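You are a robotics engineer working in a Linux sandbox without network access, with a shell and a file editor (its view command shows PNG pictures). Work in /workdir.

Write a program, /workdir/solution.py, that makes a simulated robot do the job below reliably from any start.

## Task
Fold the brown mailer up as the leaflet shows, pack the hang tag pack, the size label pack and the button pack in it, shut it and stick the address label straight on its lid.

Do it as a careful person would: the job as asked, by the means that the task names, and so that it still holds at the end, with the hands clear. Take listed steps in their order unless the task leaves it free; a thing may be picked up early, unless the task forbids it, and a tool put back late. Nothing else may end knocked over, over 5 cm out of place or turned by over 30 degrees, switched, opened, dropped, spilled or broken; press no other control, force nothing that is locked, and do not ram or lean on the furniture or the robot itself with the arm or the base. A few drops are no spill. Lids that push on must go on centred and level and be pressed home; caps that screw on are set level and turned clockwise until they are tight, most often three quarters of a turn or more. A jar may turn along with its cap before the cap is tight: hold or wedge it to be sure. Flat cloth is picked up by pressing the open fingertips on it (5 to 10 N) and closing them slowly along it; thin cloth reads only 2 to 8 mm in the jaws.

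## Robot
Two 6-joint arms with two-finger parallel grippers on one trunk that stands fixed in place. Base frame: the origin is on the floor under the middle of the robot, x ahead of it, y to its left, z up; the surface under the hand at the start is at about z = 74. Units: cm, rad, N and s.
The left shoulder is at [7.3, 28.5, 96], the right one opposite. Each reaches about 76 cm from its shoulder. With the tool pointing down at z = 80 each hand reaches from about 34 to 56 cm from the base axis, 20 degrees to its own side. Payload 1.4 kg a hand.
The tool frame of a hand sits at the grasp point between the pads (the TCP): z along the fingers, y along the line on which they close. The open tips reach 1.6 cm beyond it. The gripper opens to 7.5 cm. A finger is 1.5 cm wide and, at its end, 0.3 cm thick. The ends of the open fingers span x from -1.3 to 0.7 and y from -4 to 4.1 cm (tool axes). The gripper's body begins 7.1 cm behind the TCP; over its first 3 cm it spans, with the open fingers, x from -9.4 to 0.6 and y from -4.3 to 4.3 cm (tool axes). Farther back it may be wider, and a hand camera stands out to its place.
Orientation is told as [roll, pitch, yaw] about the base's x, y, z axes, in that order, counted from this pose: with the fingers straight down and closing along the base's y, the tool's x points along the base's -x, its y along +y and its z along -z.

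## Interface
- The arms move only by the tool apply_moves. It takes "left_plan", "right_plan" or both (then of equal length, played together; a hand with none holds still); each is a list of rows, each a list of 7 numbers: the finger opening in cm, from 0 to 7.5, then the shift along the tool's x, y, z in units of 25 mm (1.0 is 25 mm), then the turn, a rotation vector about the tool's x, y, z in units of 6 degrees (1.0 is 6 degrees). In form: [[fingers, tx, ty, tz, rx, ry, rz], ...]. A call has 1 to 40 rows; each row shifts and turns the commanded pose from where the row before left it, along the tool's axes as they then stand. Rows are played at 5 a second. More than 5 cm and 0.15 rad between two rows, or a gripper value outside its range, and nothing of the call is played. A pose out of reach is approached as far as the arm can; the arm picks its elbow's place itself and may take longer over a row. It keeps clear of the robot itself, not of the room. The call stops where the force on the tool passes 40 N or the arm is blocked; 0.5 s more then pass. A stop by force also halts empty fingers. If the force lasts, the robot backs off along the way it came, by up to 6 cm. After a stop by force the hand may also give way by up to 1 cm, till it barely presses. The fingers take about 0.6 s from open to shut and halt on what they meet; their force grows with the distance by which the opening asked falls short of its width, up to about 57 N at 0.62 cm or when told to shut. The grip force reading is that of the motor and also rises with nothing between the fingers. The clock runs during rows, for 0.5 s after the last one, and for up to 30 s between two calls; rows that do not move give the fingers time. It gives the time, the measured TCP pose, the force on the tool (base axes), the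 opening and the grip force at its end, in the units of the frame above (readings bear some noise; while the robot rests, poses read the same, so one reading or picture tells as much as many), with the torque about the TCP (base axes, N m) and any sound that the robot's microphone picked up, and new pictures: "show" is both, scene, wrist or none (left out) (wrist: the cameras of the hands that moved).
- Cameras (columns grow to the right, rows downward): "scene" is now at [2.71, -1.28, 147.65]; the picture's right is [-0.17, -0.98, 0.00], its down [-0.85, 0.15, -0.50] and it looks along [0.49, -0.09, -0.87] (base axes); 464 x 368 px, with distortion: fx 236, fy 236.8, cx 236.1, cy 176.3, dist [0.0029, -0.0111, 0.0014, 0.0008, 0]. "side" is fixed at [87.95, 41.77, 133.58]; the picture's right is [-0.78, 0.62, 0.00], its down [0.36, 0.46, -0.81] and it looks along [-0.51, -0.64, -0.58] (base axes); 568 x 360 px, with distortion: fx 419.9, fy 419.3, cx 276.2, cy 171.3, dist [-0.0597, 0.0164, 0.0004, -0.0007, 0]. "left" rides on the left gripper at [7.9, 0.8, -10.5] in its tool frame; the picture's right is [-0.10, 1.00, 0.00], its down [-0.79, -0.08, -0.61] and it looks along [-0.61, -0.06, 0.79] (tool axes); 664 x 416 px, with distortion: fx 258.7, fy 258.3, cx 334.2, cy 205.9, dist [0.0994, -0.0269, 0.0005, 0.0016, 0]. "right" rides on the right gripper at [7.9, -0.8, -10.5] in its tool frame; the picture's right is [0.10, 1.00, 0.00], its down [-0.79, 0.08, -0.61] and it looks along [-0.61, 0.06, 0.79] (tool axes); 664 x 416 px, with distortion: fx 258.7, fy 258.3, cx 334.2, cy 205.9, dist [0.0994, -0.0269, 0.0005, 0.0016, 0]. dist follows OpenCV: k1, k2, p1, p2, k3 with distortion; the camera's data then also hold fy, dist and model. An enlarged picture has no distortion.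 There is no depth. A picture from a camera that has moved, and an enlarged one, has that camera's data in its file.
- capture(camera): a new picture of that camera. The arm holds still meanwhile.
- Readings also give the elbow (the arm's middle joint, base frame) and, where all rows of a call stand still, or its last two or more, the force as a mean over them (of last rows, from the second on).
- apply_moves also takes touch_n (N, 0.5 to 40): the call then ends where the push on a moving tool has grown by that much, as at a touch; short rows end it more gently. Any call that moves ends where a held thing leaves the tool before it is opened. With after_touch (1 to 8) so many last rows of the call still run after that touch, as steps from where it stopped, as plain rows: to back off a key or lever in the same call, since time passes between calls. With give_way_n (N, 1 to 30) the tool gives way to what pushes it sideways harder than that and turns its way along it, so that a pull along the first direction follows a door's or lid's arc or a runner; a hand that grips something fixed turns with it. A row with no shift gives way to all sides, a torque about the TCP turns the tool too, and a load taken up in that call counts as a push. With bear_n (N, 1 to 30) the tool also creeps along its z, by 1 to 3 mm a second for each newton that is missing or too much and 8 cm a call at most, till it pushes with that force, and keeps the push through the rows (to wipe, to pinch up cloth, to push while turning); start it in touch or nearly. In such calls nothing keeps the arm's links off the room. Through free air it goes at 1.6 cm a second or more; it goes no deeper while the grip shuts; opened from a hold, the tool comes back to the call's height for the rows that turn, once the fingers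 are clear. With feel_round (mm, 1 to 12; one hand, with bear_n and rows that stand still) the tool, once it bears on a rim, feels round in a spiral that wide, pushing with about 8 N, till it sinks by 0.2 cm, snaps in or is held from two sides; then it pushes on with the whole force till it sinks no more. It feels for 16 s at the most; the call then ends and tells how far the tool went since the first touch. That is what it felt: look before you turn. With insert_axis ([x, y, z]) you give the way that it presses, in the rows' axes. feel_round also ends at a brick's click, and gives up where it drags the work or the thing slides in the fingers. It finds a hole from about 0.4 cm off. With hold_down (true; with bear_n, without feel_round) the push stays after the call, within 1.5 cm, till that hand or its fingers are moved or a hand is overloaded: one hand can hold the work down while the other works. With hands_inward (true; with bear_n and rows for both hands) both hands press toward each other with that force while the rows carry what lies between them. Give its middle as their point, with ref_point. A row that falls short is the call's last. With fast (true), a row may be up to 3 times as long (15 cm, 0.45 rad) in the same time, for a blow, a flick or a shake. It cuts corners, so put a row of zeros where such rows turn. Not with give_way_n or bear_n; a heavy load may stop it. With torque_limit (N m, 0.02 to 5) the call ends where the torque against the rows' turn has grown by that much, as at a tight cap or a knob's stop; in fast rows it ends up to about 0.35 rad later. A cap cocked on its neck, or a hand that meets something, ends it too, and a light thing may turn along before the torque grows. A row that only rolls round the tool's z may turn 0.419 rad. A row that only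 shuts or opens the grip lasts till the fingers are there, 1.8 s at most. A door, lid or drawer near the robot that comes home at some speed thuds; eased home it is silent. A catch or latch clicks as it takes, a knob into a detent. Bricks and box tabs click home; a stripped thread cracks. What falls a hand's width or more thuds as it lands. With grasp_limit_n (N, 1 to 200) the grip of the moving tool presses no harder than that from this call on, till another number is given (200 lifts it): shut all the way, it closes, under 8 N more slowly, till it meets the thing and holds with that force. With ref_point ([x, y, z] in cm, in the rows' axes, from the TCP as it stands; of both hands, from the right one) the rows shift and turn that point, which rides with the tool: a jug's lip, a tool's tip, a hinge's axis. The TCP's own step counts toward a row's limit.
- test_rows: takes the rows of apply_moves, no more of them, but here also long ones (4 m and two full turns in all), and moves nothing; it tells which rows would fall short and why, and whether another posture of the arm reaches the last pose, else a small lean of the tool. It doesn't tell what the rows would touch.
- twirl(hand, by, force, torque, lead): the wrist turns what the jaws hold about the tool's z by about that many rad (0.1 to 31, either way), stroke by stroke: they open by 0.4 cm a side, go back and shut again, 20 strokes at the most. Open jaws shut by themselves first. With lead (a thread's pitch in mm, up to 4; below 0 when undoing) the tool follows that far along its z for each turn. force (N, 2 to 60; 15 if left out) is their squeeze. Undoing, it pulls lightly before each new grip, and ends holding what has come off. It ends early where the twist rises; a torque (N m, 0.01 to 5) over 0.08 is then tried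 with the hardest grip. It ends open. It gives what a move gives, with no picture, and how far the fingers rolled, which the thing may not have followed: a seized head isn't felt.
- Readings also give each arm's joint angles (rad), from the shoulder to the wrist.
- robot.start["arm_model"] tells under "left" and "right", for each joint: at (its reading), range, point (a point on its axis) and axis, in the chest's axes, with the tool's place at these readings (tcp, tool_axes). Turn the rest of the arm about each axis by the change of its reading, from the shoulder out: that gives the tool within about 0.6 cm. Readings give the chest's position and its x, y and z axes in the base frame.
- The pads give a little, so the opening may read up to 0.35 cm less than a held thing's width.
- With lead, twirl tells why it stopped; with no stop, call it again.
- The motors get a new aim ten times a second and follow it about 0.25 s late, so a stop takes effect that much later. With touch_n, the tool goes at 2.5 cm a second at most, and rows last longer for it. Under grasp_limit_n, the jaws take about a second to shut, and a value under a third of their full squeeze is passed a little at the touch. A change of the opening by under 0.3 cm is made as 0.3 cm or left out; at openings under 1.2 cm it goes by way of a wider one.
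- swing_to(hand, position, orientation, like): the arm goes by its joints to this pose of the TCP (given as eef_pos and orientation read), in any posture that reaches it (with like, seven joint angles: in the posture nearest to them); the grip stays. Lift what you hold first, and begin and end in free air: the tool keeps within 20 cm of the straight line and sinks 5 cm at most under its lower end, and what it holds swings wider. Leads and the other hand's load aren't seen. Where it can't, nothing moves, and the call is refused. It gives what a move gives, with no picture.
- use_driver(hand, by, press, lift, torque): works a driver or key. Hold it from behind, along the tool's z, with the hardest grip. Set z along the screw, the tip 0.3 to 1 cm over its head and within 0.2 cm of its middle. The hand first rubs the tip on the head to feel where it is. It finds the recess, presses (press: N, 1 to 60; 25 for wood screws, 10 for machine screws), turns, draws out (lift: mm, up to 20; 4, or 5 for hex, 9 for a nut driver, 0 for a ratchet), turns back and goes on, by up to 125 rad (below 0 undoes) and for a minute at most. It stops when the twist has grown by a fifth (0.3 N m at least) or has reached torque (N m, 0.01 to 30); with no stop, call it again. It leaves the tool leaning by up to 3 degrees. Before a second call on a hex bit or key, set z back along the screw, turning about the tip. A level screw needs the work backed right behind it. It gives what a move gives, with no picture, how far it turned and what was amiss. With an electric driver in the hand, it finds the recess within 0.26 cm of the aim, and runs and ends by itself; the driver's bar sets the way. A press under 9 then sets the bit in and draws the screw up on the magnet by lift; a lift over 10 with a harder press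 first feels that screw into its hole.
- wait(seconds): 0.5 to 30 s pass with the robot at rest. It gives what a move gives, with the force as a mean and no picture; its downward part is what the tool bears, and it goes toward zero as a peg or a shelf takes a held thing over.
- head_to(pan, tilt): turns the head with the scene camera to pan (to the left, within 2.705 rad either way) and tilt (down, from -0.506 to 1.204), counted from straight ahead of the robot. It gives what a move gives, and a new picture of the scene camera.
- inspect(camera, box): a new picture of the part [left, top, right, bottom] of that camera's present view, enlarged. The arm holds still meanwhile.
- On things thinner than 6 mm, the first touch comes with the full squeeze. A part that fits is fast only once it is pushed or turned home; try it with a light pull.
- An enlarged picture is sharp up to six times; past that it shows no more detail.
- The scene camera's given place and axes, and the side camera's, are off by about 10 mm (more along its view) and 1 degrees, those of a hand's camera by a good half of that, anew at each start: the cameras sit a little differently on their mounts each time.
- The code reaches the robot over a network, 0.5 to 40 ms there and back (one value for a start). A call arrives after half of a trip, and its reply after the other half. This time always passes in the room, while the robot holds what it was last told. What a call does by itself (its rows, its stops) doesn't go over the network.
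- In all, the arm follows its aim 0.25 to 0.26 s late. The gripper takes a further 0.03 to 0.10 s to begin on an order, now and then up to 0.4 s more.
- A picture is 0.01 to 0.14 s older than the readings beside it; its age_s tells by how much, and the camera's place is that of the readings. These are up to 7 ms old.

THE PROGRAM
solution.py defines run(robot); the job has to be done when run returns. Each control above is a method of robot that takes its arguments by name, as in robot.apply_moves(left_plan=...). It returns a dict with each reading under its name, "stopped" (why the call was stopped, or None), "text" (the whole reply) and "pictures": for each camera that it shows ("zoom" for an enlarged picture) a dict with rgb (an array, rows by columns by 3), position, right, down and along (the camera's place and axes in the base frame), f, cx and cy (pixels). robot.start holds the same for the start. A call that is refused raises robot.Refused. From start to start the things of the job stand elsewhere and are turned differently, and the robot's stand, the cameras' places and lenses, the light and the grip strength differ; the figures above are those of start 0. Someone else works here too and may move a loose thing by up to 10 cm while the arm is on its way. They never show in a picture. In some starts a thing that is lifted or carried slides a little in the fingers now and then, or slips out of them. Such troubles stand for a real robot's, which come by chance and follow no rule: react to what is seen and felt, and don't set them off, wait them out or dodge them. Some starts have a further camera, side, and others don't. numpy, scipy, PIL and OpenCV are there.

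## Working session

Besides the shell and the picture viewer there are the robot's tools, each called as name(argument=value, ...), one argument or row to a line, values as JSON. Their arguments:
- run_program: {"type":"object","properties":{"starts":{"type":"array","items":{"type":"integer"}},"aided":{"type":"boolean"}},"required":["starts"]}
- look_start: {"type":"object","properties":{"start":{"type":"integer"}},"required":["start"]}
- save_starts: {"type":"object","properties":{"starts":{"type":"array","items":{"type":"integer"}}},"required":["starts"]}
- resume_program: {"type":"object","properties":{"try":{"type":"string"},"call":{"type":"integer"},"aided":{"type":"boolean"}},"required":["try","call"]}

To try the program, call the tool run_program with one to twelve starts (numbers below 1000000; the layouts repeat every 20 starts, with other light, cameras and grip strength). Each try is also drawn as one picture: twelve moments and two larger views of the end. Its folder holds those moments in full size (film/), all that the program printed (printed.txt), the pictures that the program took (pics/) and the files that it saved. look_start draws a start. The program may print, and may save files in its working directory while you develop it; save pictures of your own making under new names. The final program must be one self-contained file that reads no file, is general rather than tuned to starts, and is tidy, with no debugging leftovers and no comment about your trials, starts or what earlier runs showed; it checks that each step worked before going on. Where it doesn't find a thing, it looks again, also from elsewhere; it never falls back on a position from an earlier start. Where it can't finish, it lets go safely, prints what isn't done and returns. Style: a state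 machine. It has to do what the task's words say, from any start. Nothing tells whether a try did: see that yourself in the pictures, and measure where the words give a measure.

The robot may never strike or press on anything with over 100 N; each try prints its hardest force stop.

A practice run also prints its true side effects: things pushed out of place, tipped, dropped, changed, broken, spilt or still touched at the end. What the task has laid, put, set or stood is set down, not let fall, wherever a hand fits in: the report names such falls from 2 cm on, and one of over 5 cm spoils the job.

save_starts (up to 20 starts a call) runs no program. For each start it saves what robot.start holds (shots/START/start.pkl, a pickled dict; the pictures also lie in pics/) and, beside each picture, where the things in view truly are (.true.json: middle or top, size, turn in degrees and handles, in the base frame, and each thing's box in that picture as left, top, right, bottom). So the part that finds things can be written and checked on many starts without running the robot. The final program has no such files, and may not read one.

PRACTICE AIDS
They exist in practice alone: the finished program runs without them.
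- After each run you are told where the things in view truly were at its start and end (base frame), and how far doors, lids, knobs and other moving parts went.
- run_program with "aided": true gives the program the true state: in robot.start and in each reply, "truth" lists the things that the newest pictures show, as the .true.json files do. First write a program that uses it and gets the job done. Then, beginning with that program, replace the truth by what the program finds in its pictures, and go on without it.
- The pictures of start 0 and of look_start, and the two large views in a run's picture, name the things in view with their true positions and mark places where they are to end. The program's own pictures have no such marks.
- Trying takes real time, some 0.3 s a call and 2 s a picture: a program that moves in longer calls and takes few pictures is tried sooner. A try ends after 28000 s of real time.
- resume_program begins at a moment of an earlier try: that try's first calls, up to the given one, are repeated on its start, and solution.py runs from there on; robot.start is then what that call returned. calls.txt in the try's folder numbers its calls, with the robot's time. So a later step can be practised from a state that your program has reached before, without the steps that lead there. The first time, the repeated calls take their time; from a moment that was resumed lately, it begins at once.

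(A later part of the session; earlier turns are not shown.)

```bash
cd /workdir && cat p5_job.py
```

```text
# ---------------------------------------------------------------- moving things

# Places on the blank for the left and the right fingertip to slide it by.
DRAG_SPOTS = [((0, 13), (0, -13)), ((16, 0), (-9, 0)), ((-9, 0), (16, 0)), ((0, -13), (0, 13))]
LABEL_PLACE = vec(0, -2.1, LID_TOP)      # as the leaflet shows it from above
LABEL_DROOP = 5                          # by how much the label hangs more steeply than the fingers that hold it


def pack_stop(centre, camera, lean, g, up=0.0):
    """The right hand across a pack, leaning about the line on which its fingers close."""
    c, s = cos_sin(lean)
    R = yawed(camera - 180) @ ahead(lean) @ down(180)
    return Stop(centre + yawed(camera) @ vec(lean / 25, 0, 0.7 * c + 0.65 * abs(s) - 0.5 + up) - 0.9 * R[:, 2], R, g)


def stack_place(level):
    """The middle of a pack in the box, with so many under it."""
    return vec(0.6, 0, CARD + (level + 0.5) * 1.7)


class Packer(Folder):
    """Slides the mailer about, and handles the packs and the label."""

    # ---- the mailer

    def way_to_place(self):
        """The blank's poses on its way to the work place, clear of what stays where it is."""
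        start, goal = vec(*self.centre[:2], wrap(self.yaw)), self.work_place()
        fixed = np.vstack([self.feeder_points(), self.leaflet, np.linspace((10, self.wall, 0), (80, self.wall, 0), 70)])

        def through(*poses):
            return np.vstack([start] + [np.linspace(a, b, int(np.abs((b - a) / (1.5, 1.5, 4)).max()) + 2)[1:] for a, b in zip((start,) + poses, poses)])

        turning_places = [goal[:2] + (dx, dy) for dx in (0, 3, 6) for dy in (-4, 0, 4)]
        ways = [through(goal)] + [through(vec(*p, start[2]), vec(*p, 0), goal) for p in turning_places]
        return min(ways, key=lambda way: sum(0.1 + max(0, 1.4 - blank_gap(pose, fixed)) ** 2 for pose in way))

    def slide_blank(self, way):
        """Slides the blank along the first part of its way under two pressed fingertips."""
        hands, obstacles = self.hands, self.obstacles()
        way = way[np.abs(way[:, 2] - way[0, 2]) < 36]
        spots = max(DRAG_SPOTS, key=lambda pair: (yawed(way[[0, -1], 2].mean())[:2, :2] @ np.subtract(*pair))[1])
        plans = {}
        for h, spot in zip(SIDE, spots):
            options = []
            for lean in (0, 15, -12, 30):
                for shift in (0, 3.5, -3.5):
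                    point = vec(*spot, CARD) + shift * (vec(1, 0, 0) if spot[0] == 0 else vec(0, 1, 0))
                    R = ahead(lean) @ down(180)
                    stops = [Stop(vec(x, y, TABLE) + yawed(yaw) @ point - R @ CORNER, R, 0, FREE, CORNER) for x, y, yaw in way]
                    options.append((min(1.5, self.room_at(h, stops[::3] + stops[-1:], obstacles)), stops))
            plans[h] = max(options, key=lambda option: option[0])[1]
        for h, (first, *_) in plans.items():
            self.travel(h, first._replace(p=first.p + 4 * UP))
        hands.move(**{h: landing(stops[0]._replace(push=-9 * UP)) for h, stops in plans.items()})
        offsets = {h: hands.pose(h)[0] - stops[0].p for h, stops in plans.items()}

        def sliding(h):
            stops = plans[h]
            headings = [unit(b.p - a.p + 1e-9) for a, b in zip(stops, stops[1:])]
            return [stop._replace(p=stop.p + offsets[h], push=6 * (0.8 * heading - UP)) for stop, heading in zip(stops, headings[:1] + headings)]

        hands.move(step=1, **{h: sliding(h) for h in SIDE})
        ends = {h: sliding(h)[-1] for h in SIDE}
        hands.move(**{h: [end._replace(p=end.p + (end.p - hands.pose(h)[0]) * (1, 1, 0))] * 2 for h, end in ends.items()})
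        hands.move(**{h: [Stop(hands.pose(h)[0] + up * UP, ends[h].R) for up in (0, 5)] for h in SIDE})
        self.centre, self.yaw = vec(*way[-1, :2], TABLE), way[-1, 2]

    def carry_box(self):
        """Takes the box by its finished side walls and slides it to the work place."""
        hands = self.hands
        for h in SIDE:
            self.pinch_wall(h, 0)
        holds = {h: (self.local(hands.goal(h)[0]), yawed(-self.yaw) @ hands.goal(h)[1]) for h in SIDE}
        *place, self.yaw = self.work_place()
        self.centre = vec(*place, TABLE)
        hands.move(step=1, turn=3, **{h: [self.at(p, R, 0, FREE)] * 2 for h, (p, R) in holds.items()})
        for h in SIDE:
            self.let_go(h)

    # ---- the packs

    def grasp(self, name, centre, yaw, leans=(0, 10, -12, 20, 30, -25, 40, 50), skews=(0, 18, -18)):
        """The camera side and the least lean with which the right hand can take a pack there."""
        obstacles = self.obstacles(but=name)
        for lean, skew, camera in product(leans, skews, (yaw, yaw + 180)):
            g = PACKS[name].size[1] + (3 if skew else 2)
            if self.room_at("right", [pack_stop(centre, camera + skew, lean, g, up) for up in (0, 6)], obstacles, True) > 0.3:
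                return camera + skew, lean

    @staticmethod
    def in_way(name, place, way, spare=0.0):
        """Whether a pack would be touched by the sliding blank, or be too near it at the end for the fingers."""
        points = block(*place, PACKS[name].size, 1.5)
        return blank_gap(way[-1], points) < 2.4 + spare or any(blank_gap(pose, points) < 1 + spare for pose in way)

    def free_spot(self, name, lean, way):
        """A place beside the blank's way where a pack can be put down with this lean and taken again upright."""
        size, others, (_, _, z) = PACKS[name].size, cKDTree(self.pack_points(but=name)), self.packs[name][0]
        spots = [(vec(x, y, z), yaw) for x in np.arange(max(25, self.table_front + 5.5), 57, 1.0)
                 for y in np.arange(max(-40, self.wall + 6), -18, 1.0) for yaw in (180, 225, 135, 270)]
        corners = vec((28, -34), (54, -34), (54, -22))
        for place in sorted(spots, key=lambda spot: np.linalg.norm(spot[0][:2] - corners, axis=1).min() + 3 * (spot[1] != 180)):
            room = block(*place, size + (0, 3, 0), 1.5)
            if room[:, 1].min() < self.wall + 1 or others.query(room)[0].min() < 1 or self.in_way(name, place, way, 0.8):
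                continue
            if (put := self.grasp(name, *place, [lean], [0])) and self.grasp(name, *place, (0, 10)):
                return place[0], put[0]

    def take_pack(self, name, camera, lean):
        """Looks again from above the pack, and lifts it if it is still there."""
        hands, (centre, yaw) = self.hands, self.packs[name]
        g = PACKS[name].size[1] + (3 if abs(wrap(camera - yaw, 180)) > 5 else 2)
        self.travel("right", pack_stop(centre, camera, lean, g, 6))
        seen = fit_pack(self.hand_view("right"), name, centre, yaw)
        if seen is None or np.linalg.norm(seen[0] - centre) > 2:
            raise Trouble(f"the {name} is not where it was")
        centre, camera = seen[0], camera + wrap(seen[1] - yaw, 180)
        self.move("right", [pack_stop(centre, camera, lean, g, up) for up in (2.5, 0)])
        hands.rest("right", 0, rows=3, options=dict(grasp_limit_n=15))
        self.held["right"] = name, pack_stop(centre, camera, lean, 0)
        del self.packs[name]
        self.check_held(name)
        self.move("right", pack_stop(centre, camera, lean, 0, 4))
        self.check_held(name)

    def check_held(self, name):
        if abs(self.hands.width("right") - PACKS[name].size[1]) > 0.7:
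            del self.held["right"]
            raise Trouble(f"the {name} is not in the fingers")

    def put_pack(self, name, stop_at):
        """Sets the held pack down; stop_at gives the hand's stop at a height over its place."""
        hands = self.hands
        self.move("right", [stop_at(1.5), stop_at(0.5), stop_at(0), stop_at(0)._replace(push=-3 * UP)])
        self.check_held(name)
        del self.held["right"]
        hands.rest("right", PACKS[name].size[1] + 0.8, options=dict(grasp_limit_n=200))
        self.move("right", [stop_at(0.3)._replace(g=None), stop_at(3)._replace(g=None)])

    def put_pack_back(self):
        """Sets the held pack down where it was taken."""
        name, stop = self.held["right"]
        self.check_held(name)
        self.travel("right", stop._replace(p=stop.p + 4 * UP), load=3.5)
        self.put_pack(name, lambda up: stop._replace(p=stop.p + up * UP))

    def shift_pack(self, name, way):
        """Brings a pack towards where it is out of the way and easy to reach; false if there is no such place."""
        found = self.grasp(name, *self.packs[name])
        spot = found and self.free_spot(name, found[1], way)
        if not spot:
            return not self.grasp(name, *self.packs[name], (0, 10, -12, 20)) and self.draw_pack_in(name)
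        if np.linalg.norm(spot[0] - self.packs[name][0]) < 1.2 and abs(wrap(spot[1] - found[0], 180)) < 10:
            return False
        self.take_pack(name, *found)
        self.travel("right", pack_stop(*spot, found[1], 0, 4), load=3.5)
        self.put_pack(name, lambda up: pack_stop(*spot, found[1], 0, up))
        self.packs[name] = spot
        return True

    def draw_pack_in(self, name):
        """Hooks the fingertips behind a pack that cannot be grasped and draws it into the open; false if there is no room."""
        (centre, yaw), obstacles, options = self.packs[name], self.obstacles(but=name), []
        off = centre - vec(42, -26, 0)
        for turn, lean, camera in product((0, 30, -30, 70, -70), (45, 25, 60, 0), (180, 270, 90, 0)):
            axes = yawed(np.degrees(np.arctan2(off[1], off[0])) + turn)
            behind = ((block(centre, yaw, PACKS[name].size) - centre) @ axes[:, 0]).max() + 1.5 + lean / 50
            R, g = axes @ ahead(lean) @ down(camera), 0 if camera % 180 else 3
            stops = [Stop(vec(*centre[:2], TABLE + up) + (behind - back) * axes[:, 0] - R @ TIP, R, g)
                     for back, up in ((1, 6), (0, 2.5), (0, 1), (5, 1), (9.5, 1), (8.5, 1.3), (9.5, 6))]
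            swept = np.vstack([block(centre - back * axes[:, 0], yaw, PACKS[name].size, 1.5) for back in (3, 7)])
            room = min(self.room_at("right", stops[::2], obstacles), obstacles.query(swept)[0].min(), swept[:, 1].min() - self.wall)
            options.append((min(room, 1) - abs(turn) / 100 - 0.2 * (g == 0), stops))
        room, stops = max(options, key=lambda option: option[0])
        if room > -1:
            self.travel("right", stops[0])
            self.move("right", stops[1:], step=1.2)
        return room > -1

    def pack(self, name, camera, lean, level):
        """Lays a pack in the middle of the box, on top of those that are there."""
        def over(up, u=0.0, v=0.0, forward=9):
            stop = pack_stop(stack_place(level) + (u, v, 0.2 + up), 270, lean, 0)
            return self.at(stop.p + 0.9 * stop.R[:, 2], ahead(forward) @ stop.R, 0, vec(0, 0, 0.9))

        high = 8.5 - 1.7 * level
        self.take_pack(name, camera, lean)
        self.travel("right", over(high, -1.6, -19, 15), load=3.5)
        self.check_held(name)
        self.move("right", over(high, -0.9, 0, 15))
        self.put_pack(name, over)
        self.move("right", [over(*x)._replace(g=None) for x in ((high, -1.1, 0, 15), (high + 1, -3.6, -6, 15))])

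    def in_box(self, view, name, level):
        """Whether a pack is seen lying on top of the others, clear of where the lid's flaps go."""
        place = self.world(stack_place(level))
        for shift, turn in product(((0, 0, 0), (0, 2.5, 0), (0, -2.5, 0), (2, 0, 0), (-2, 0, 0)), (90, 60, 120)):
            if found := fit_pack(view, name, place + shift, self.yaw + turn):
                return (abs(self.local(block(*found, PACKS[name].size))) < (5.9, 8.2, LID_TOP)).all()
        return False

    # ---- the label

    def take_label(self):
        """Pinches the label's free end and peels it off the feeder."""
        def pinching(along, up, g, lean):
            centre, heading = self.label
            R = yawed(heading) @ ahead(lean) @ down(90)
            return Stop(centre + yawed(heading) @ vec(along - 2.8, 0, up) - R @ TIP, R, g)

        lean = next((a for a in (60, 55, 50) if all(self.hands.reaches("left", pinching(-4, up, 0, a)) for up in (0, 6))), 45)
        self.travel("left", pinching(-3, 7, 2.6, lean - 15))
        seen = fit_label(self.hand_view("left"), *self.label)
        if seen is None or np.linalg.norm(seen[0] - self.label[0]) > 2:
            raise Trouble("the label is not where it was")
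        self.label = seen
        self.move("left", [pinching(*x, 2.6, lean) for x in ((-4, 3), (-4, 0.6), (-2.5, 0.2), (0, 0.2), (0, 0.2))])
        self.move("left", [pinching(0, 0.4, 1.3, lean)] + [pinching(0, 0.7, 0, lean)] * 3)
        self.held["left"] = "label", pinching(0, 0.7, 0, lean)
        self.move("left", [pinching(*x, 0, lean) for x in ((0, 1.5), (0.3, 3), (0.3, 4.5), (-1, 7))], step=1)

    def stick_label(self):
        """Lays the held label on the lid, far end first; the right hand holds it down while the left one lets go."""
        def laying(u, up, g=0.0):
            return self.at(LABEL_PLACE + (u, 0, up) + shift, turn @ ahead(lean) @ down(90), g)

        def sloping(angle, up=0.0):
            c, s = cos_sin(angle)
            return laying(4.05 - 6.8 * c, 6.8 * s + up)

        shift, turn = np.zeros(3), np.eye(3)
        for lean in (60, 57, 54, 51, 48):
            if self.hands.leeway("left", laying(-5.8, 2)) > 0.5:
                break
        slope = 90 - lean + LABEL_DROOP
        hanging = ahead(-slope)
        self.travel("left", sloping(slope, 2.6), load=6)
        axes = yawed(self.yaw) @ hanging
        expected = self.world(self.where("left")) + 2.8 * axes[:, 0]
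        seen = fit_hanging_label(self.close_up(self.overview(), block(expected, 0, (12, 12, 6))), expected, axes)
        if seen is None:
            self.find_label()
            del self.held["left"]
            raise Trouble("the label is still on the feeder")
        across, twist = seen
        turn = hanging @ yawed(-twist) @ hanging.T
        shift = 2.8 * hanging[:, 0] - turn @ hanging @ vec(2.8, across, 0)
        self.move("left", [sloping(slope, 0.5)] * 2 + [sloping(angle) for angle in np.linspace(slope - 3, 7, 4)], step=1)
        holding = [self.at(LABEL_PLACE + (1.5, v, up), tool("right", 5, 35, 90), 0, CORNER, -n * UP) for v, up, n in ((-3, 5, 0), (0, 1, 0), (0, 0, 0), (0, 0, 6))]
        self.travel("right", holding[0])
        self.move("right", holding[1:])
        del self.held["left"]
        self.move("left", [laying(-2.5, 1.1, 1.3)] * 3)
        self.move("left", [laying(*x, 1.3) for x in ((-3.5, 1.2), (-5, 1.4), (-5.8, 2), (-5.8, 6))], step=1)
        self.lift_off("right", 4)
        self.travel("left", LOOKOUT["left"])

    def rub_label(self):
        """Presses the label down all along its length."""
        def touching(u, up, n=0):
            return self.at(LABEL_PLACE + (u, 0, up), ahead(10) @ down(180), 3.6, CORNER, -n * UP)

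        self.travel("right", touching(3, 4))
        self.move("right", [touching(u, *x) for u in (3.2, 1.6, 0, -1.6, -3.2) for x in ((1,), (0,), (0, 8), (0, 8), (0,), (1,))])
        self.lift_off("right", 5)

    def label_on_lid(self, view):
        """The label's distance from its place on the lid and its turn, if it is seen there."""
        place = self.world(LABEL_PLACE)
        for shift in ((0, 0, 0), (0, 2, 0), (0, -2, 0), (2, 0, 0), (-2, 0, 0)):
            if found := fit_label(view, place + shift, self.yaw):
                return np.linalg.norm((found[0] - place)[:2]), wrap(found[1] - self.yaw)


# ---------------------------------------------------------------- the job

class State(Enum):
    SURVEY = "finding the things"
    CALIBRATE = "calibrating the hands"
    PLACE = "putting the blank in its place"
    INNER_WALLS = "creasing the inner walls"
    BACK_EARS = "folding the back ears"
    FRONT_WALL = "raising the front wall"
    FRONT_EARS = "folding the front ears"
    OUTER_WALLS = "creasing the outer walls"
    SIDE_WALLS = "locking the side walls"
    PACKS = "packing the packs"
    WINGS = "folding the lid's wings"
    LID = "shutting the lid"
    LABEL = "sticking the label on"
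    RUB = "pressing the label down"
    DONE = "done"


class GiveUp(Exception):
    """A step has been tried too often."""


class Job(Packer):
    """The state machine. A state's method checks what was last seen, acts once if need be, and returns the next state."""
    BOTH = ("right", "left")

    def __init__(self, robot):
        super().__init__(robot)
        self.state, self.tries, self.calibrated, self.packed = State.SURVEY, Counter(), set(), []

    def run(self):
        try:
            while self.state is not State.DONE:
                try:
                    self.state = getattr(self, "do_" + self.state.name.lower())()
                except (Trouble, self.robot.Refused) as trouble:
                    print(f"While {self.state.value}: {trouble}")
                    self.recover()
        except GiveUp as reason:
            states = list(State)
            print(f"Gave up {reason}. Not done:", "; ".join(state.value for state in states[states.index(self.state):-1]))
        self.holding.clear()
        self.free_hands()

    def may_try(self, what, times):
        self.tries[what] += 1
        return self.tries[what] <= times

    def insist(self, what, times):
        if not self.may_try(what, times):
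            raise GiveUp(what)

    def free_hands(self):
        """Takes the hands off the work, the one that pressed it down last. A held pack is set down; a label or a wall is kept."""
        hands = self.hands
        for h in (hands.moved_last, OTHER[hands.moved_last]):
            try:
                if h in self.holding:
                    self.move(h, self.holding[h])
                    continue
                if h == "right" and h in self.held:
                    self.lift_off(h, 3)
                    self.put_pack_back()
                if h in self.held:
                    self.travel(h, LOOKOUT[h]._replace(g=0), load=6)
                    continue
                if hands.pose(h)[0][2] < TABLE + 16 or hands.opening[h] < 7.5:
                    self.let_go(h, 6)
                self.travel(h, LOOKOUT[h])
            except (Trouble, self.robot.Refused) as trouble:
                print(f"While freeing the {h} hand: {trouble}")

    def recover(self):
        """Frees the hands and looks at everything afresh."""
        while True:
            self.insist("recovering", 15)
            self.free_hands()
            try:
                if len(self.calibrated) == 2:
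                    self.look(*self.loose_creases())
                    self.find_packs([name for name in PACKS if name not in self.packed])
                return
            except (Trouble, self.robot.Refused) as trouble:
                print(f"While looking again: {trouble}")

    def moved_to_place(self, slack):
        """Takes one step towards having the blank at the work place with no pack in the way, if that is needed."""
        way = self.way_to_place()
        if blocking := [name for name, place in self.packs.items() if self.in_way(name, place, way)]:
            self.insist("moving packs out of the way", 12)
            if not any(self.shift_pack(name, way) for name in sorted(self.packs, key=lambda name: name not in blocking)):
                raise Trouble(f"there is no free place for the {blocking[0]}")
            self.find_packs(PACKS)
        elif self.off_place() > slack and self.may_try(f"sliding the blank while {self.state.value}", 10):
            self.slide_blank(way)
            self.look()
        else:
            return False
        return True

    # ---- the states

    def do_survey(self):
        self.insist("looking for the things", 3)
        self.centre = vec(35, 0, TABLE)
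        self.park()
        if self.find_blank(with_head=True) < 0.6:
            raise Trouble("the flat mailer is not clearly seen")
        self.find_bounds()
        return State.CALIBRATE

    def do_calibrate(self):
        for h in self.BOTH:
            if h not in self.calibrated:
                self.insist("calibrating the hands", 6)
                centre, yaw, share = self.centre, self.yaw, self.calibrate_hand(h)
                self.find_blank()
                if share > 0.7 and np.linalg.norm(self.centre - centre) < 0.3 and abs(wrap(self.yaw - yaw)) < 1:
                    self.calibrated.add(h)
                return State.CALIBRATE
        self.find_label()
        self.find_packs(PACKS)
        return State.PLACE

    def do_place(self):
        return State.PLACE if self.moved_to_place(1) else State.INNER_WALLS

    def do_inner_walls(self):
        if self.moved_to_place(2.5):
            return State.INNER_WALLS
        for h in self.BOTH:
            if self.folds[h + " top"] + self.folds[h + " inner"] < 29:
                self.insist(f"creasing the {h} inner wall", 7)
                self.crease_inner_wall(h)
                self.look(h + " inner")
                return State.INNER_WALLS
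        return State.BACK_EARS

    def do_back_ears(self):
        if self.moved_to_place(2.5):
            return State.BACK_EARS
        for side in self.BOTH:
            name = side + " back ear"
            if self.folds[name] < 82 and self.may_try(name, 8):
                self.fold_back_ear(side)
                self.look(name)
                return State.BACK_EARS
        return State.FRONT_WALL

    def do_front_wall(self):
        if self.moved_to_place(2.5):
            return State.FRONT_WALL
        if self.folds["front"] < 58:
            self.insist("raising the front wall", 9)
            self.raise_front()
        elif self.folds["front"] < 76 and self.may_try("setting the front wall", 3):
            self.set_front()
        else:
            return State.FRONT_EARS
        self.look("front")
        return State.FRONT_WALL

    def do_front_ears(self):
        for h in self.BOTH:
            name = h + " front ear"
            if self.folds[name] < 78:
                self.insist("folding the " + name, 4)
                self.fold_front_ear(h)
                self.look(name)
                return State.FRONT_EARS
        return State.FRONT_EARS if self.moved_to_place(2) else State.OUTER_WALLS

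    def do_outer_walls(self):
        for h in self.BOTH:
            if self.folds[h + " outer"] < 30:
                self.insist(f"creasing the {h} outer wall", 4)
                self.crease_outer_wall(h)
                self.look(h + " outer", h + " inner")
                return State.OUTER_WALLS
        return State.SIDE_WALLS

    def do_side_walls(self):
        h = next((h for h in self.BOTH if not self.locked(h)), None)
        for holder in [holder for holder in self.holding if self.locked(OTHER[holder])]:
            self.let_go(holder)
        if h is None:
            self.look()
            return State.PACKS
        if OTHER[h] in self.holding:
            self.insist(f"locking the {h} wall", 5)
            self.roll_wall(h)
            self.look(h + " outer", h + " top", h + " inner")
        else:
            self.insist("holding the box", 5)
            self.pinch_wall(OTHER[h]) if self.locked(OTHER[h]) else self.hold_back_up()
            self.look("back")
        return State.SIDE_WALLS

    def do_packs(self):
        if self.off_place() > 2.5 and self.may_try("moving the box", 3):
            self.carry_box()
            self.look()
            return State.PACKS
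        waiting = [name for name in PACKS if name not in self.packed]
        if not waiting:
            return State.WINGS
        name, level = waiting[0], len(self.packed)
        self.insist("packing the " + name, 6)
        self.find_packs(waiting)
        if name in self.packs and np.linalg.norm(self.local(self.packs[name][0])[:2]) > 9:
            found = self.grasp(name, *self.packs[name], (0, 10, -12, 20))
            if not found:
                self.shift_pack(name, self.way_to_place()[-1:])
                return State.PACKS
            self.pack(name, *found, level)
        if self.in_box(self.look(), name, level):
            self.packed.append(name)
            self.packs.pop(name, None)
        return State.PACKS

    def do_wings(self):
        least = min(self.folds[h + " wing"] for h in SIDE)
        if least < 45:
            self.insist("creasing the wings", 3)
            self.crease_wings()
        elif least < 84 and self.may_try("flattening the wings", 3):
            self.flatten_wings()
        else:
            return State.LID
        self.look("left wing", "right wing", "lid")
        return State.WINGS

    def do_lid(self):
        if self.folds["lid"] > 86:
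            return State.LABEL
        if self.off_place() > 3.5 and self.may_try("moving the box", 5):
            self.carry_box()
        elif self.folds["tuck"] < 22:
            self.insist("creasing the tuck flap", 3)
            self.crease_tuck()
        else:
            self.insist("shutting the lid", 4)
            self.shut_lid()
        self.look("lid", "tuck")
        return State.LID

    def do_label(self):
        self.insist("sticking the label on", 4)
        if "left" not in self.held:
            if self.tries["sticking the label on"] > 1 and self.label_on_lid(self.look()):
                return State.RUB
            self.find_label()
            self.take_label()
        self.stick_label()
        return State.RUB

    def do_rub(self):
        self.insist("pressing the label down", 3)
        self.rub_label()
        seen = self.label_on_lid(self.look("lid"))
        if seen is None:
            raise Trouble("the label is not seen on the lid")
        print(f"The label lies {seen[0]:.1f} cm from its place, turned by {seen[1]:.0f} degrees; the lid is at {self.folds['lid']:.0f} degrees.")
        return State.DONE if self.folds["lid"] > 86 else State.RUB


def run(robot):
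    Job(robot).run()
```

```bash
cd /workdir && cat dev.py aid.py && cat lg2.py
```

```text
# ---------------------------------------------------------------- DEV ONLY
import sys, pickle, base64, zlib, time, traceback
np.set_printoptions(precision=2, suppress=True, linewidth=200)
LOG = open('log.txt', 'w', buffering=1)
def log(*a): LOG.write(' '.join(map(str, a)) + '\n')
def short(n): return ''.join(w[0] for w in n.split()) if ' ' in n else n
def keyof(n): return n.replace('brown mailer ', '').replace(' wall top', ' top').replace(' wall', '').replace(' flap', '').replace('lid wing', 'wing')
def packed_view(v): return dict(png=cv2.imencode('.png', v.rgb)[1], p=v.p, R=v.R, focal=v.focal, middle=v.middle, lens=v.lens, white=v.white)
class Counting:
    def __init__(s, r): s._r = r; s.n = 0; s.start = r.start; s.Refused = r.Refused; s.truth = {}; s.t = 0
    def __getattr__(s, k):
        f = getattr(s._r, k)
        def g(**kw):
            if k == 'apply_moves' and globals().get('TESTROWS', 1):
                P = {a: b for a, b in kw.items() if a.endswith('_plan')}
                if max(np.abs(np.array(b)[:, 1:]).max() for b in P.values()) > 0.02:
                    t = s._r.test_rows(**P)['text']; s.n += 1
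                    if 'short' in t: log('   SHORT', s.n, sys._getframe(3).f_code.co_name, sys._getframe(4).f_code.co_name, re.sub(r'row (\d+)(, \d+)*', r'r\1', t).replace('\n', ' ')[:150])
            s.n += 1; r = f(**kw); s.t = r.get('time_s', s.t)
            if r.get('stopped'): log('   STOP', s.n, r['stopped'][:260])
            if r.get('pictures'): s.truth.update({t['name']: t for t in r.get('truth', [])})
            for l in r.get('text', '').split('\n'):
                if any(w in l.lower() for w in ('sound', 'heard', 'click', 'thud', 'microph')): log('   SOUND', s.n, l[:90])
            return r
        return g
class Dev(Job):
    def __init__(s, robot):
        ck = globals().get('CKPT'); robot = Counting(robot); s.gauge = None; s.saved = 0
        if not ck or robot.start['time_s'] < 1: Job.__init__(s, robot); return
        d = min((pickle.loads(zlib.decompress(base64.b64decode(c))) for c in ck), key=lambda d: abs(d['hands']['last']['time_s'] - robot.start['time_s']) + abs(vec(*d['hands']['last']['right_eef_pos']) - robot.start['right_eef_pos']).sum())
        s.holding = {}; s.__dict__.update(d['job']); s.robot = robot; robot.n = d['n']; s.state = State[s.state]; s.held = {h: (n, Stop(*x)) for h, (n, x) in s.held.items()}; s.holding = {h: Stop(*x) for h, x in s.holding.items()}
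        log('RESUME', d['n'], d['hands']['last']['time_s'], robot.start['time_s'])
        s.hands = object.__new__(Hands); s.hands.__dict__.update(d['hands']); s.hands.robot = robot; s.hands.arm = {}
        for h in SIDE: a = s.hands.arm[h] = object.__new__(Arm); a.__dict__.update(d['arm'][h])
    def ck(s):
        H = {k: v for k, v in s.hands.__dict__.items() if k not in ('robot', 'arm')}; H['last'] = {k: v for k, v in H['last'].items() if k not in ('pictures', 'truth')}
        J = {k: v for k, v in s.__dict__.items() if k not in ('robot', 'hands')}; J['state'] = s.state.name; J['holding'] = {h: tuple(x) for h, x in s.holding.items()}; J['held'] = {h: (n, tuple(x)) for h, (n, x) in s.held.items()}
        d = dict(job=J, hands=H, arm={h: a.__dict__ for h, a in s.hands.arm.items()}, n=s.robot.n)
        open('ck.txt', 'a').write(f"{s.robot.n} {s.state.name} " + base64.b64encode(zlib.compress(pickle.dumps(d))).decode() + '\n')
    def save(s, tag, views, **more):
        s.saved += 1
        pickle.dump(dict(tag=tag, n=s.robot.n, views=[packed_view(v) for v in views], truth=dict(s.robot.truth), gauge=s.gauge, **more), open(f'd{s.robot.n:04d}_{tag}.pkl', 'wb'))
    def st(s, tag, *hs, part=TIP):
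        for h in hs or SIDE:
            p, R = s.hands.pose(h); c, Rc = s.hands.goal(h); B = yawed(s.yaw)
            log('  ', s.robot.n, tag, h[0], 'tip', s.where(h, part), 'e', (p + R @ part - c - Rc @ part) @ B, 'er %.0f' % np.degrees(np.linalg.norm(rotvec(R @ Rc.T))), 'f', (s.hands.force(h) @ B).round(1), 'read', (vec(*s.hands.last[h + '_contact_force']) @ B).round(0), 'g', s.hands.width(h))
    def zoom(s, cam='side', p=(0, 0, 5), rad=14):
        if cam not in s.robot.start['pictures'] and cam == 'side' and not globals().get('CKPT'): cam = 'scene'
        v = View(s.robot.capture(camera=cam)['pictures'][cam], vec(0, 0)); P = s.world(p); x, y = v.pixels(P); r = v.focal[0] * rad / np.linalg.norm(P - v.p); rx = r * v.size[0] / v.size[1]
        s.robot.inspect(camera=cam, box=[int(max(0, x - rx)), int(max(0, y - r)), int(min(v.size[0], x + rx)), int(min(v.size[1], y + r))])
    def set_gauge(s):
        t = s.robot.truth['brown mailer']; s.gauge = vec(*t['centre'][:2], 74), s.centre.copy(), wrap(s.yaw - t['yaw'] - 90)
    def gauged(s, p, yaw):
        t0, c0, dy = s.gauge
        return c0 + yawed(dy) @ (vec(*p) - t0), wrap(yaw + 90 + dy)
BOUNDS={(36.6,-10.0):(24,75,-56),(36.6,4.3):(18,75,-46),(25.5,-2.3):(15,63,-44),(34.1,-11.2):(17,68,-48),(38.0,-3.7):(25.5,77,-44),(33.2,3.2):(19,70,-43),(42.5,4.9):(25,77,-44),(44.1,2.3):(26.5,81,-43),(39.3,2.0):(24,77,-44),(39.2,0.7):(21,74,-42),(38.8,2.1):(29.5,77,-44),(51.0,-2.3):(25,78,-43),(43.3,2.2):(20,74,-45),(26.7,4.0):(15,66,-44),(41.5,-3.3):(29.5,85,-44),(31.3,-1.1):(17,68,-45),(38.9,0.1):(24.5,70,-45),(25.3,1.1):(15,68,-44),(33.7,3.9):(21,71,-45),(34.7,-0.9):(21,71,-45)}
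def fmt(folds, keys=None): return ' '.join(f"{short(k)}={v:.0f}" for k, v in folds.items() if (abs(v) > 1.5 if keys is None else k in keys))
def logged(cls, names):
    for n in names:
        def w(s, *a, _f=getattr(cls, n), _n=n, **k):
            log(f'- {s.robot.n} {_n}', *[x for x in a if isinstance(x, (str, int, float))]); return _f(s, *a, **k)
        setattr(cls, n, w)
def stepped(cls):
    for st in list(State)[:-1]:
        def w(s, _f=getattr(cls, 'do_' + st.name.lower())):
            s.ck(); return _f(s)
        setattr(cls, 'do_' + st.name.lower(), w)
class Logged(Dev): pass
logged(Logged, 'fold_back_ear raise_front crease_inner_wall set_front fold_front_ear crease_outer_wall hold_back_up roll_wall crease_wings flatten_wings crease_tuck shut_lid slide_blank carry_box take_pack shift_pack draw_pack_in pack take_label stick_label rub_label recover pinch_wall'.split())
stepped(Logged)
def true_state(s):
    T = s.robot.truth; t = T.get('brown mailer')
    folds = {keyof(k): v['now'] for k, v in T.items() if 'now' in v and keyof(k) in PANELS}
    if t: c, y = s.gauged(t['centre'], t['yaw']); return vec(*c[:2], TABLE), y, folds, t['tilt']
    return None, None, folds, None
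class Aided(Logged):
    def find_bounds(s):
        s.save('over', [s.overview()], centre=s.centre, yaw=s.yaw); s.set_gauge(); s.robot.inspect(camera='scene', box=[150, 20, 330, 140])
        f, l, w = BOUNDS[min(BOUNDS, key=lambda k: np.linalg.norm(s.gauge[0][:2] - k))]; d = s.gauge[1] - s.gauge[0]
        s.table_front, s.wall, s.leaflet = f, w, np.linspace((l, -25, 0), (l, 25, 0), 40); log('gauge', s.gauge, 'bounds', f, l, w)
    def calibrate_hand(s, h):
        r = Job.calibrate_hand(s, h); log('cal', h, '%.2f' % r, np.degrees(s.hands.arm[h].errors[:6]).round(1)); return r
    def true_pack(s, n):
        t = s.robot.truth.get(n); return t and s.gauged(t['centre'], t['yaw'] - 90)
    def true_label(s):
        t = s.robot.truth.get('address label'); return t and s.gauged(t['centre'], t['yaw'])
    def find_packs(s, names):
        s.park(); s.robot.truth.clear(); o = s.overview(); first = not getattr(s, 'had_packs', 0); s.had_packs = 1
        if any(n not in s.robot.truth for n in names):
            s.travel('right', Stop(vec(27, -28, TABLE + 24), down(180), 7.5)); s.save('hsearch', [s.hand_view('right')])
        for n in names:
            s.packs.pop(n, None); p = s.true_pack(n); log('   pack', n, p)
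            if p:
                s.packs[n] = p
                if first: s.save('pack', [s.close_up(o, block(*p, (14, 14, 2)))], name=n)
    def find_label(s):
        s.park(); o = s.overview(); s.label = s.true_label(); log('   label', s.label)
        s.save('label', [s.close_up(o, block(*s.label, (14, 14, 2))), o])
    def look(s, *changed):
        s.robot.truth.clear(); before = s.centre, s.yaw, dict(s.folds)
        for h in SIDE: s.travel(h, LOOKOUT[h])
        frames = panel_frames(s.folds)
        points = [s.world(frames[name][0] @ vec(u, v, 0) + frames[name][1]) for name, (*_, outline) in PANELS.items() for u, v in outline]
        views = [s.close_up(s.overview(), points, 10)] + [s.hand_view(h) for h in SIDE]
        c, y, folds, tilt = true_state(s)
        if c is None or any(k not in folds for k in changed if k in PANELS and k != 'base'):
            try: s.robot.capture(camera='side'); c, y, folds, tilt = true_state(s)
            except s.robot.Refused: pass
        s.save('look', views, centre=before[0], yaw=before[1], folds=before[2], changed=changed, packs=dict(s.packs), packed=list(s.packed), label=s.label, state=s.state.name)
        if c is not None: s.centre, s.yaw = c, y
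        s.folds.update(folds)
        log(f'  LOOK {s.robot.n} t={s.robot.t:.0f}', c if c is None else c[:2].round(1), '%.0f' % s.yaw, f'TILT {tilt}' if tilt else '', '| pred', fmt(before[2], changed[:4]), '|', fmt(folds), '| hidden', ' '.join(short(k) for k in PANELS if k not in folds and k != 'base'))
def aided_run(robot, cls=None):
    s = (cls or Aided)(robot); G = globals()
    def fit_pack(view, n, c, y): s.save('hpack', [view], name=n, guess=(c, y)); return s.true_pack(n)
    def fit_label(view, c, y): s.save('hlabel', [view], guess=(c, y)); return s.true_label()
    def fit_hanging_label(view, expected, axes): s.save('hang', [view], expected=expected, axes=axes); log('   hang', expected, s.true_label()); return 0, 0, 0
    G.update(fit_pack=fit_pack, fit_label=fit_label, fit_hanging_label=fit_hanging_label, print=lambda *a: log('PRINT', *a))
    try: s.run()
    except Exception: log(traceback.format_exc())
    t = s.robot.truth.get('address label'); m = s.robot.truth.get('brown mailer')
    if t and m: log('label in box frame', (vec(*t['centre']) - vec(*m['centre'][:2], 74)) @ yawed(m['yaw'] + 90), wrap(t['yaw'] - m['yaw']), t['tilt'])
    log('END', s.state.name, s.robot.n, s.robot.t)
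def tr(s, tag, keys, h=None, cams=('side', 'scene'), hs=()):
    """log the truth of some creases, taking as few pictures as needed"""
    s.robot.truth.clear()
    for c in ([h] if h else []) + list(cams):
        try: s.robot.capture(camera=c)
        except s.robot.Refused: continue
        c_, y, folds, tilt = true_state(s)
        if all(k in folds for k in keys): break
    log('  TR', s.robot.n, tag, ' '.join(f"{short(k)}={folds[k]:.1f}" if k in folds else short(k) + '=?' for k in keys), '' if c_ is None else f'box {c_[:2].round(1)} {y:.0f} {tilt}',
        *[f"| {x[0]} g={s.hands.width(x):.2f} gf={s.hands.last[x + '_grasp_force']:.0f} tip={s.where(x).round(2)} f={(s.hands.force(x) @ yawed(s.yaw)).round(0)} read={(vec(*s.hands.last[x + '_contact_force']) @ yawed(s.yaw)).round(0)}" for x in hs or ([h] if h else [])])
    return folds
Dev.tr = tr
class Checked(Logged):
    def find_bounds(s):
        Job.find_bounds(s); s.set_gauge(); s.robot.inspect(camera='scene', box=[150, 20, 330, 140])
        log('gauge', s.gauge, 'bounds', s.table_front, s.wall, s.leaflet[:, 0].min(), BOUNDS[min(BOUNDS, key=lambda k: np.linalg.norm(s.gauge[0][:2] - k))])
    calibrate_hand = Aided.calibrate_hand; true_pack = Aided.true_pack; true_label = Aided.true_label
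    def find_packs(s, names):
        Job.find_packs(s, names); o = []
        for n in names:
            p, t = s.packs.get(n), s.true_pack(n)
            o.append(short(n) + (' MISSING' if p is None else f' {p[0][:2].round(0)} {p[1]:.0f}') + ('' if p is not None and t is not None and np.linalg.norm(p[0] - t[0]) < .6 else f' TRUE {t}'))
        log('   packs', *o)
    def find_label(s):
        Job.find_label(s); log('   label', s.label, s.true_label())
    def look(s, *changed):
        s.robot.truth.clear(); before = s.centre, s.yaw, dict(s.folds); G = globals(); real = G['track_mailer']; got = []
        def spy(views, guesses, ch): r = real(views, guesses, ch); got.append((views, guesses, r)); return r
        G['track_mailer'] = spy
        try: return Job.look(s, *changed)
        finally:
            G['track_mailer'] = real
            if got:
                s.save('look', got[0][0], centre=before[0], yaw=before[1], folds=before[2], guesses=got[0][1], changed=changed, packs=dict(s.packs), packed=list(s.packed), label=s.label, state=s.state.name)
                c, y, folds, tilt = true_state(s); bad = [f'{short(k)}={s.folds[k]:.0f}/{v:.0f}' for k, v in folds.items() if abs(s.folds[k] - v) > 6]
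                if c is not None and (np.linalg.norm(c - s.centre) > .45 or abs(wrap(y - s.yaw)) > 1.5): bad.append(f'{c[:2].round(1)} {y:.0f}')
                log(f'  LOOK {s.robot.n} t={s.robot.t:.0f}', s.centre[:2].round(1), '%.0f' % s.yaw, f'TILT {tilt}' if tilt else '', '| pred', fmt(before[2], changed[:4]), '|', fmt({**s.folds, **folds}), '| share', *['%.2f' % g[2][1] for g in got], *(['WRONG'] + bad if bad else []))
def checked_run(robot, cls=None):
    s = (cls or Checked)(robot); G = globals(); real = dict(G)
    def fit_hanging_label(view, expected, axes):
        s.save('hang', [view], expected=expected, axes=axes); r = real['fit_hanging_label'](view, expected, axes); log('   hang', r, expected, s.true_label()); return r
    G.update(fit_hanging_label=fit_hanging_label, print=lambda *a: log('PRINT', *a))
    try: s.run()
    except Exception: log(traceback.format_exc())
    t = s.robot.truth.get('address label'); m = s.robot.truth.get('brown mailer')
    if t and m: log('label in box frame', (vec(*t['centre']) - vec(*m['centre'][:2], 74)) @ yawed(m['yaw'] + 90), wrap(t['yaw'] - m['yaw']), t['tilt'])
    log('END', s.state.name, s.robot.n, s.robot.t)
import sys,subprocess,re
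# compact: collapse stroke series, drop repeats
out=subprocess.run(['python3','lg.py']+sys.argv[1:],capture_output=True,text=True).stdout.split('\n'); last=None; seen=set()
for l in out:
    m=re.match(r' (\d+) (crease_inner_wall \w+|fold_back_ear \w+|raise_front) => +(\[.*?\] \S+) .*?\((\w+)=\d+\)(.*)',l)
    if m:
        v=re.search(m[4]+r'=(-?\d+)',m[5]); t=(v[1] if v else '.')+(' '+m[5][m[5].index('WRONG'):] if 'WRONG' in m[5] else '')
        print((' '+t) if last==m[4] else f'{"" if last else chr(10)} | {m[1]} {m[4]} {m[3]}: {t}',end=''); last=m[4]; continue
    if l.startswith('====='): seen=set()
    k=re.sub(r'\d\.\d\d','',l)
    if k in seen or not l: continue
    seen.add(k); print('\n'+l.replace('; the commanded pose is now the measured one','').replace('stopped in ','')[:190],end=''); last=None
print()
```

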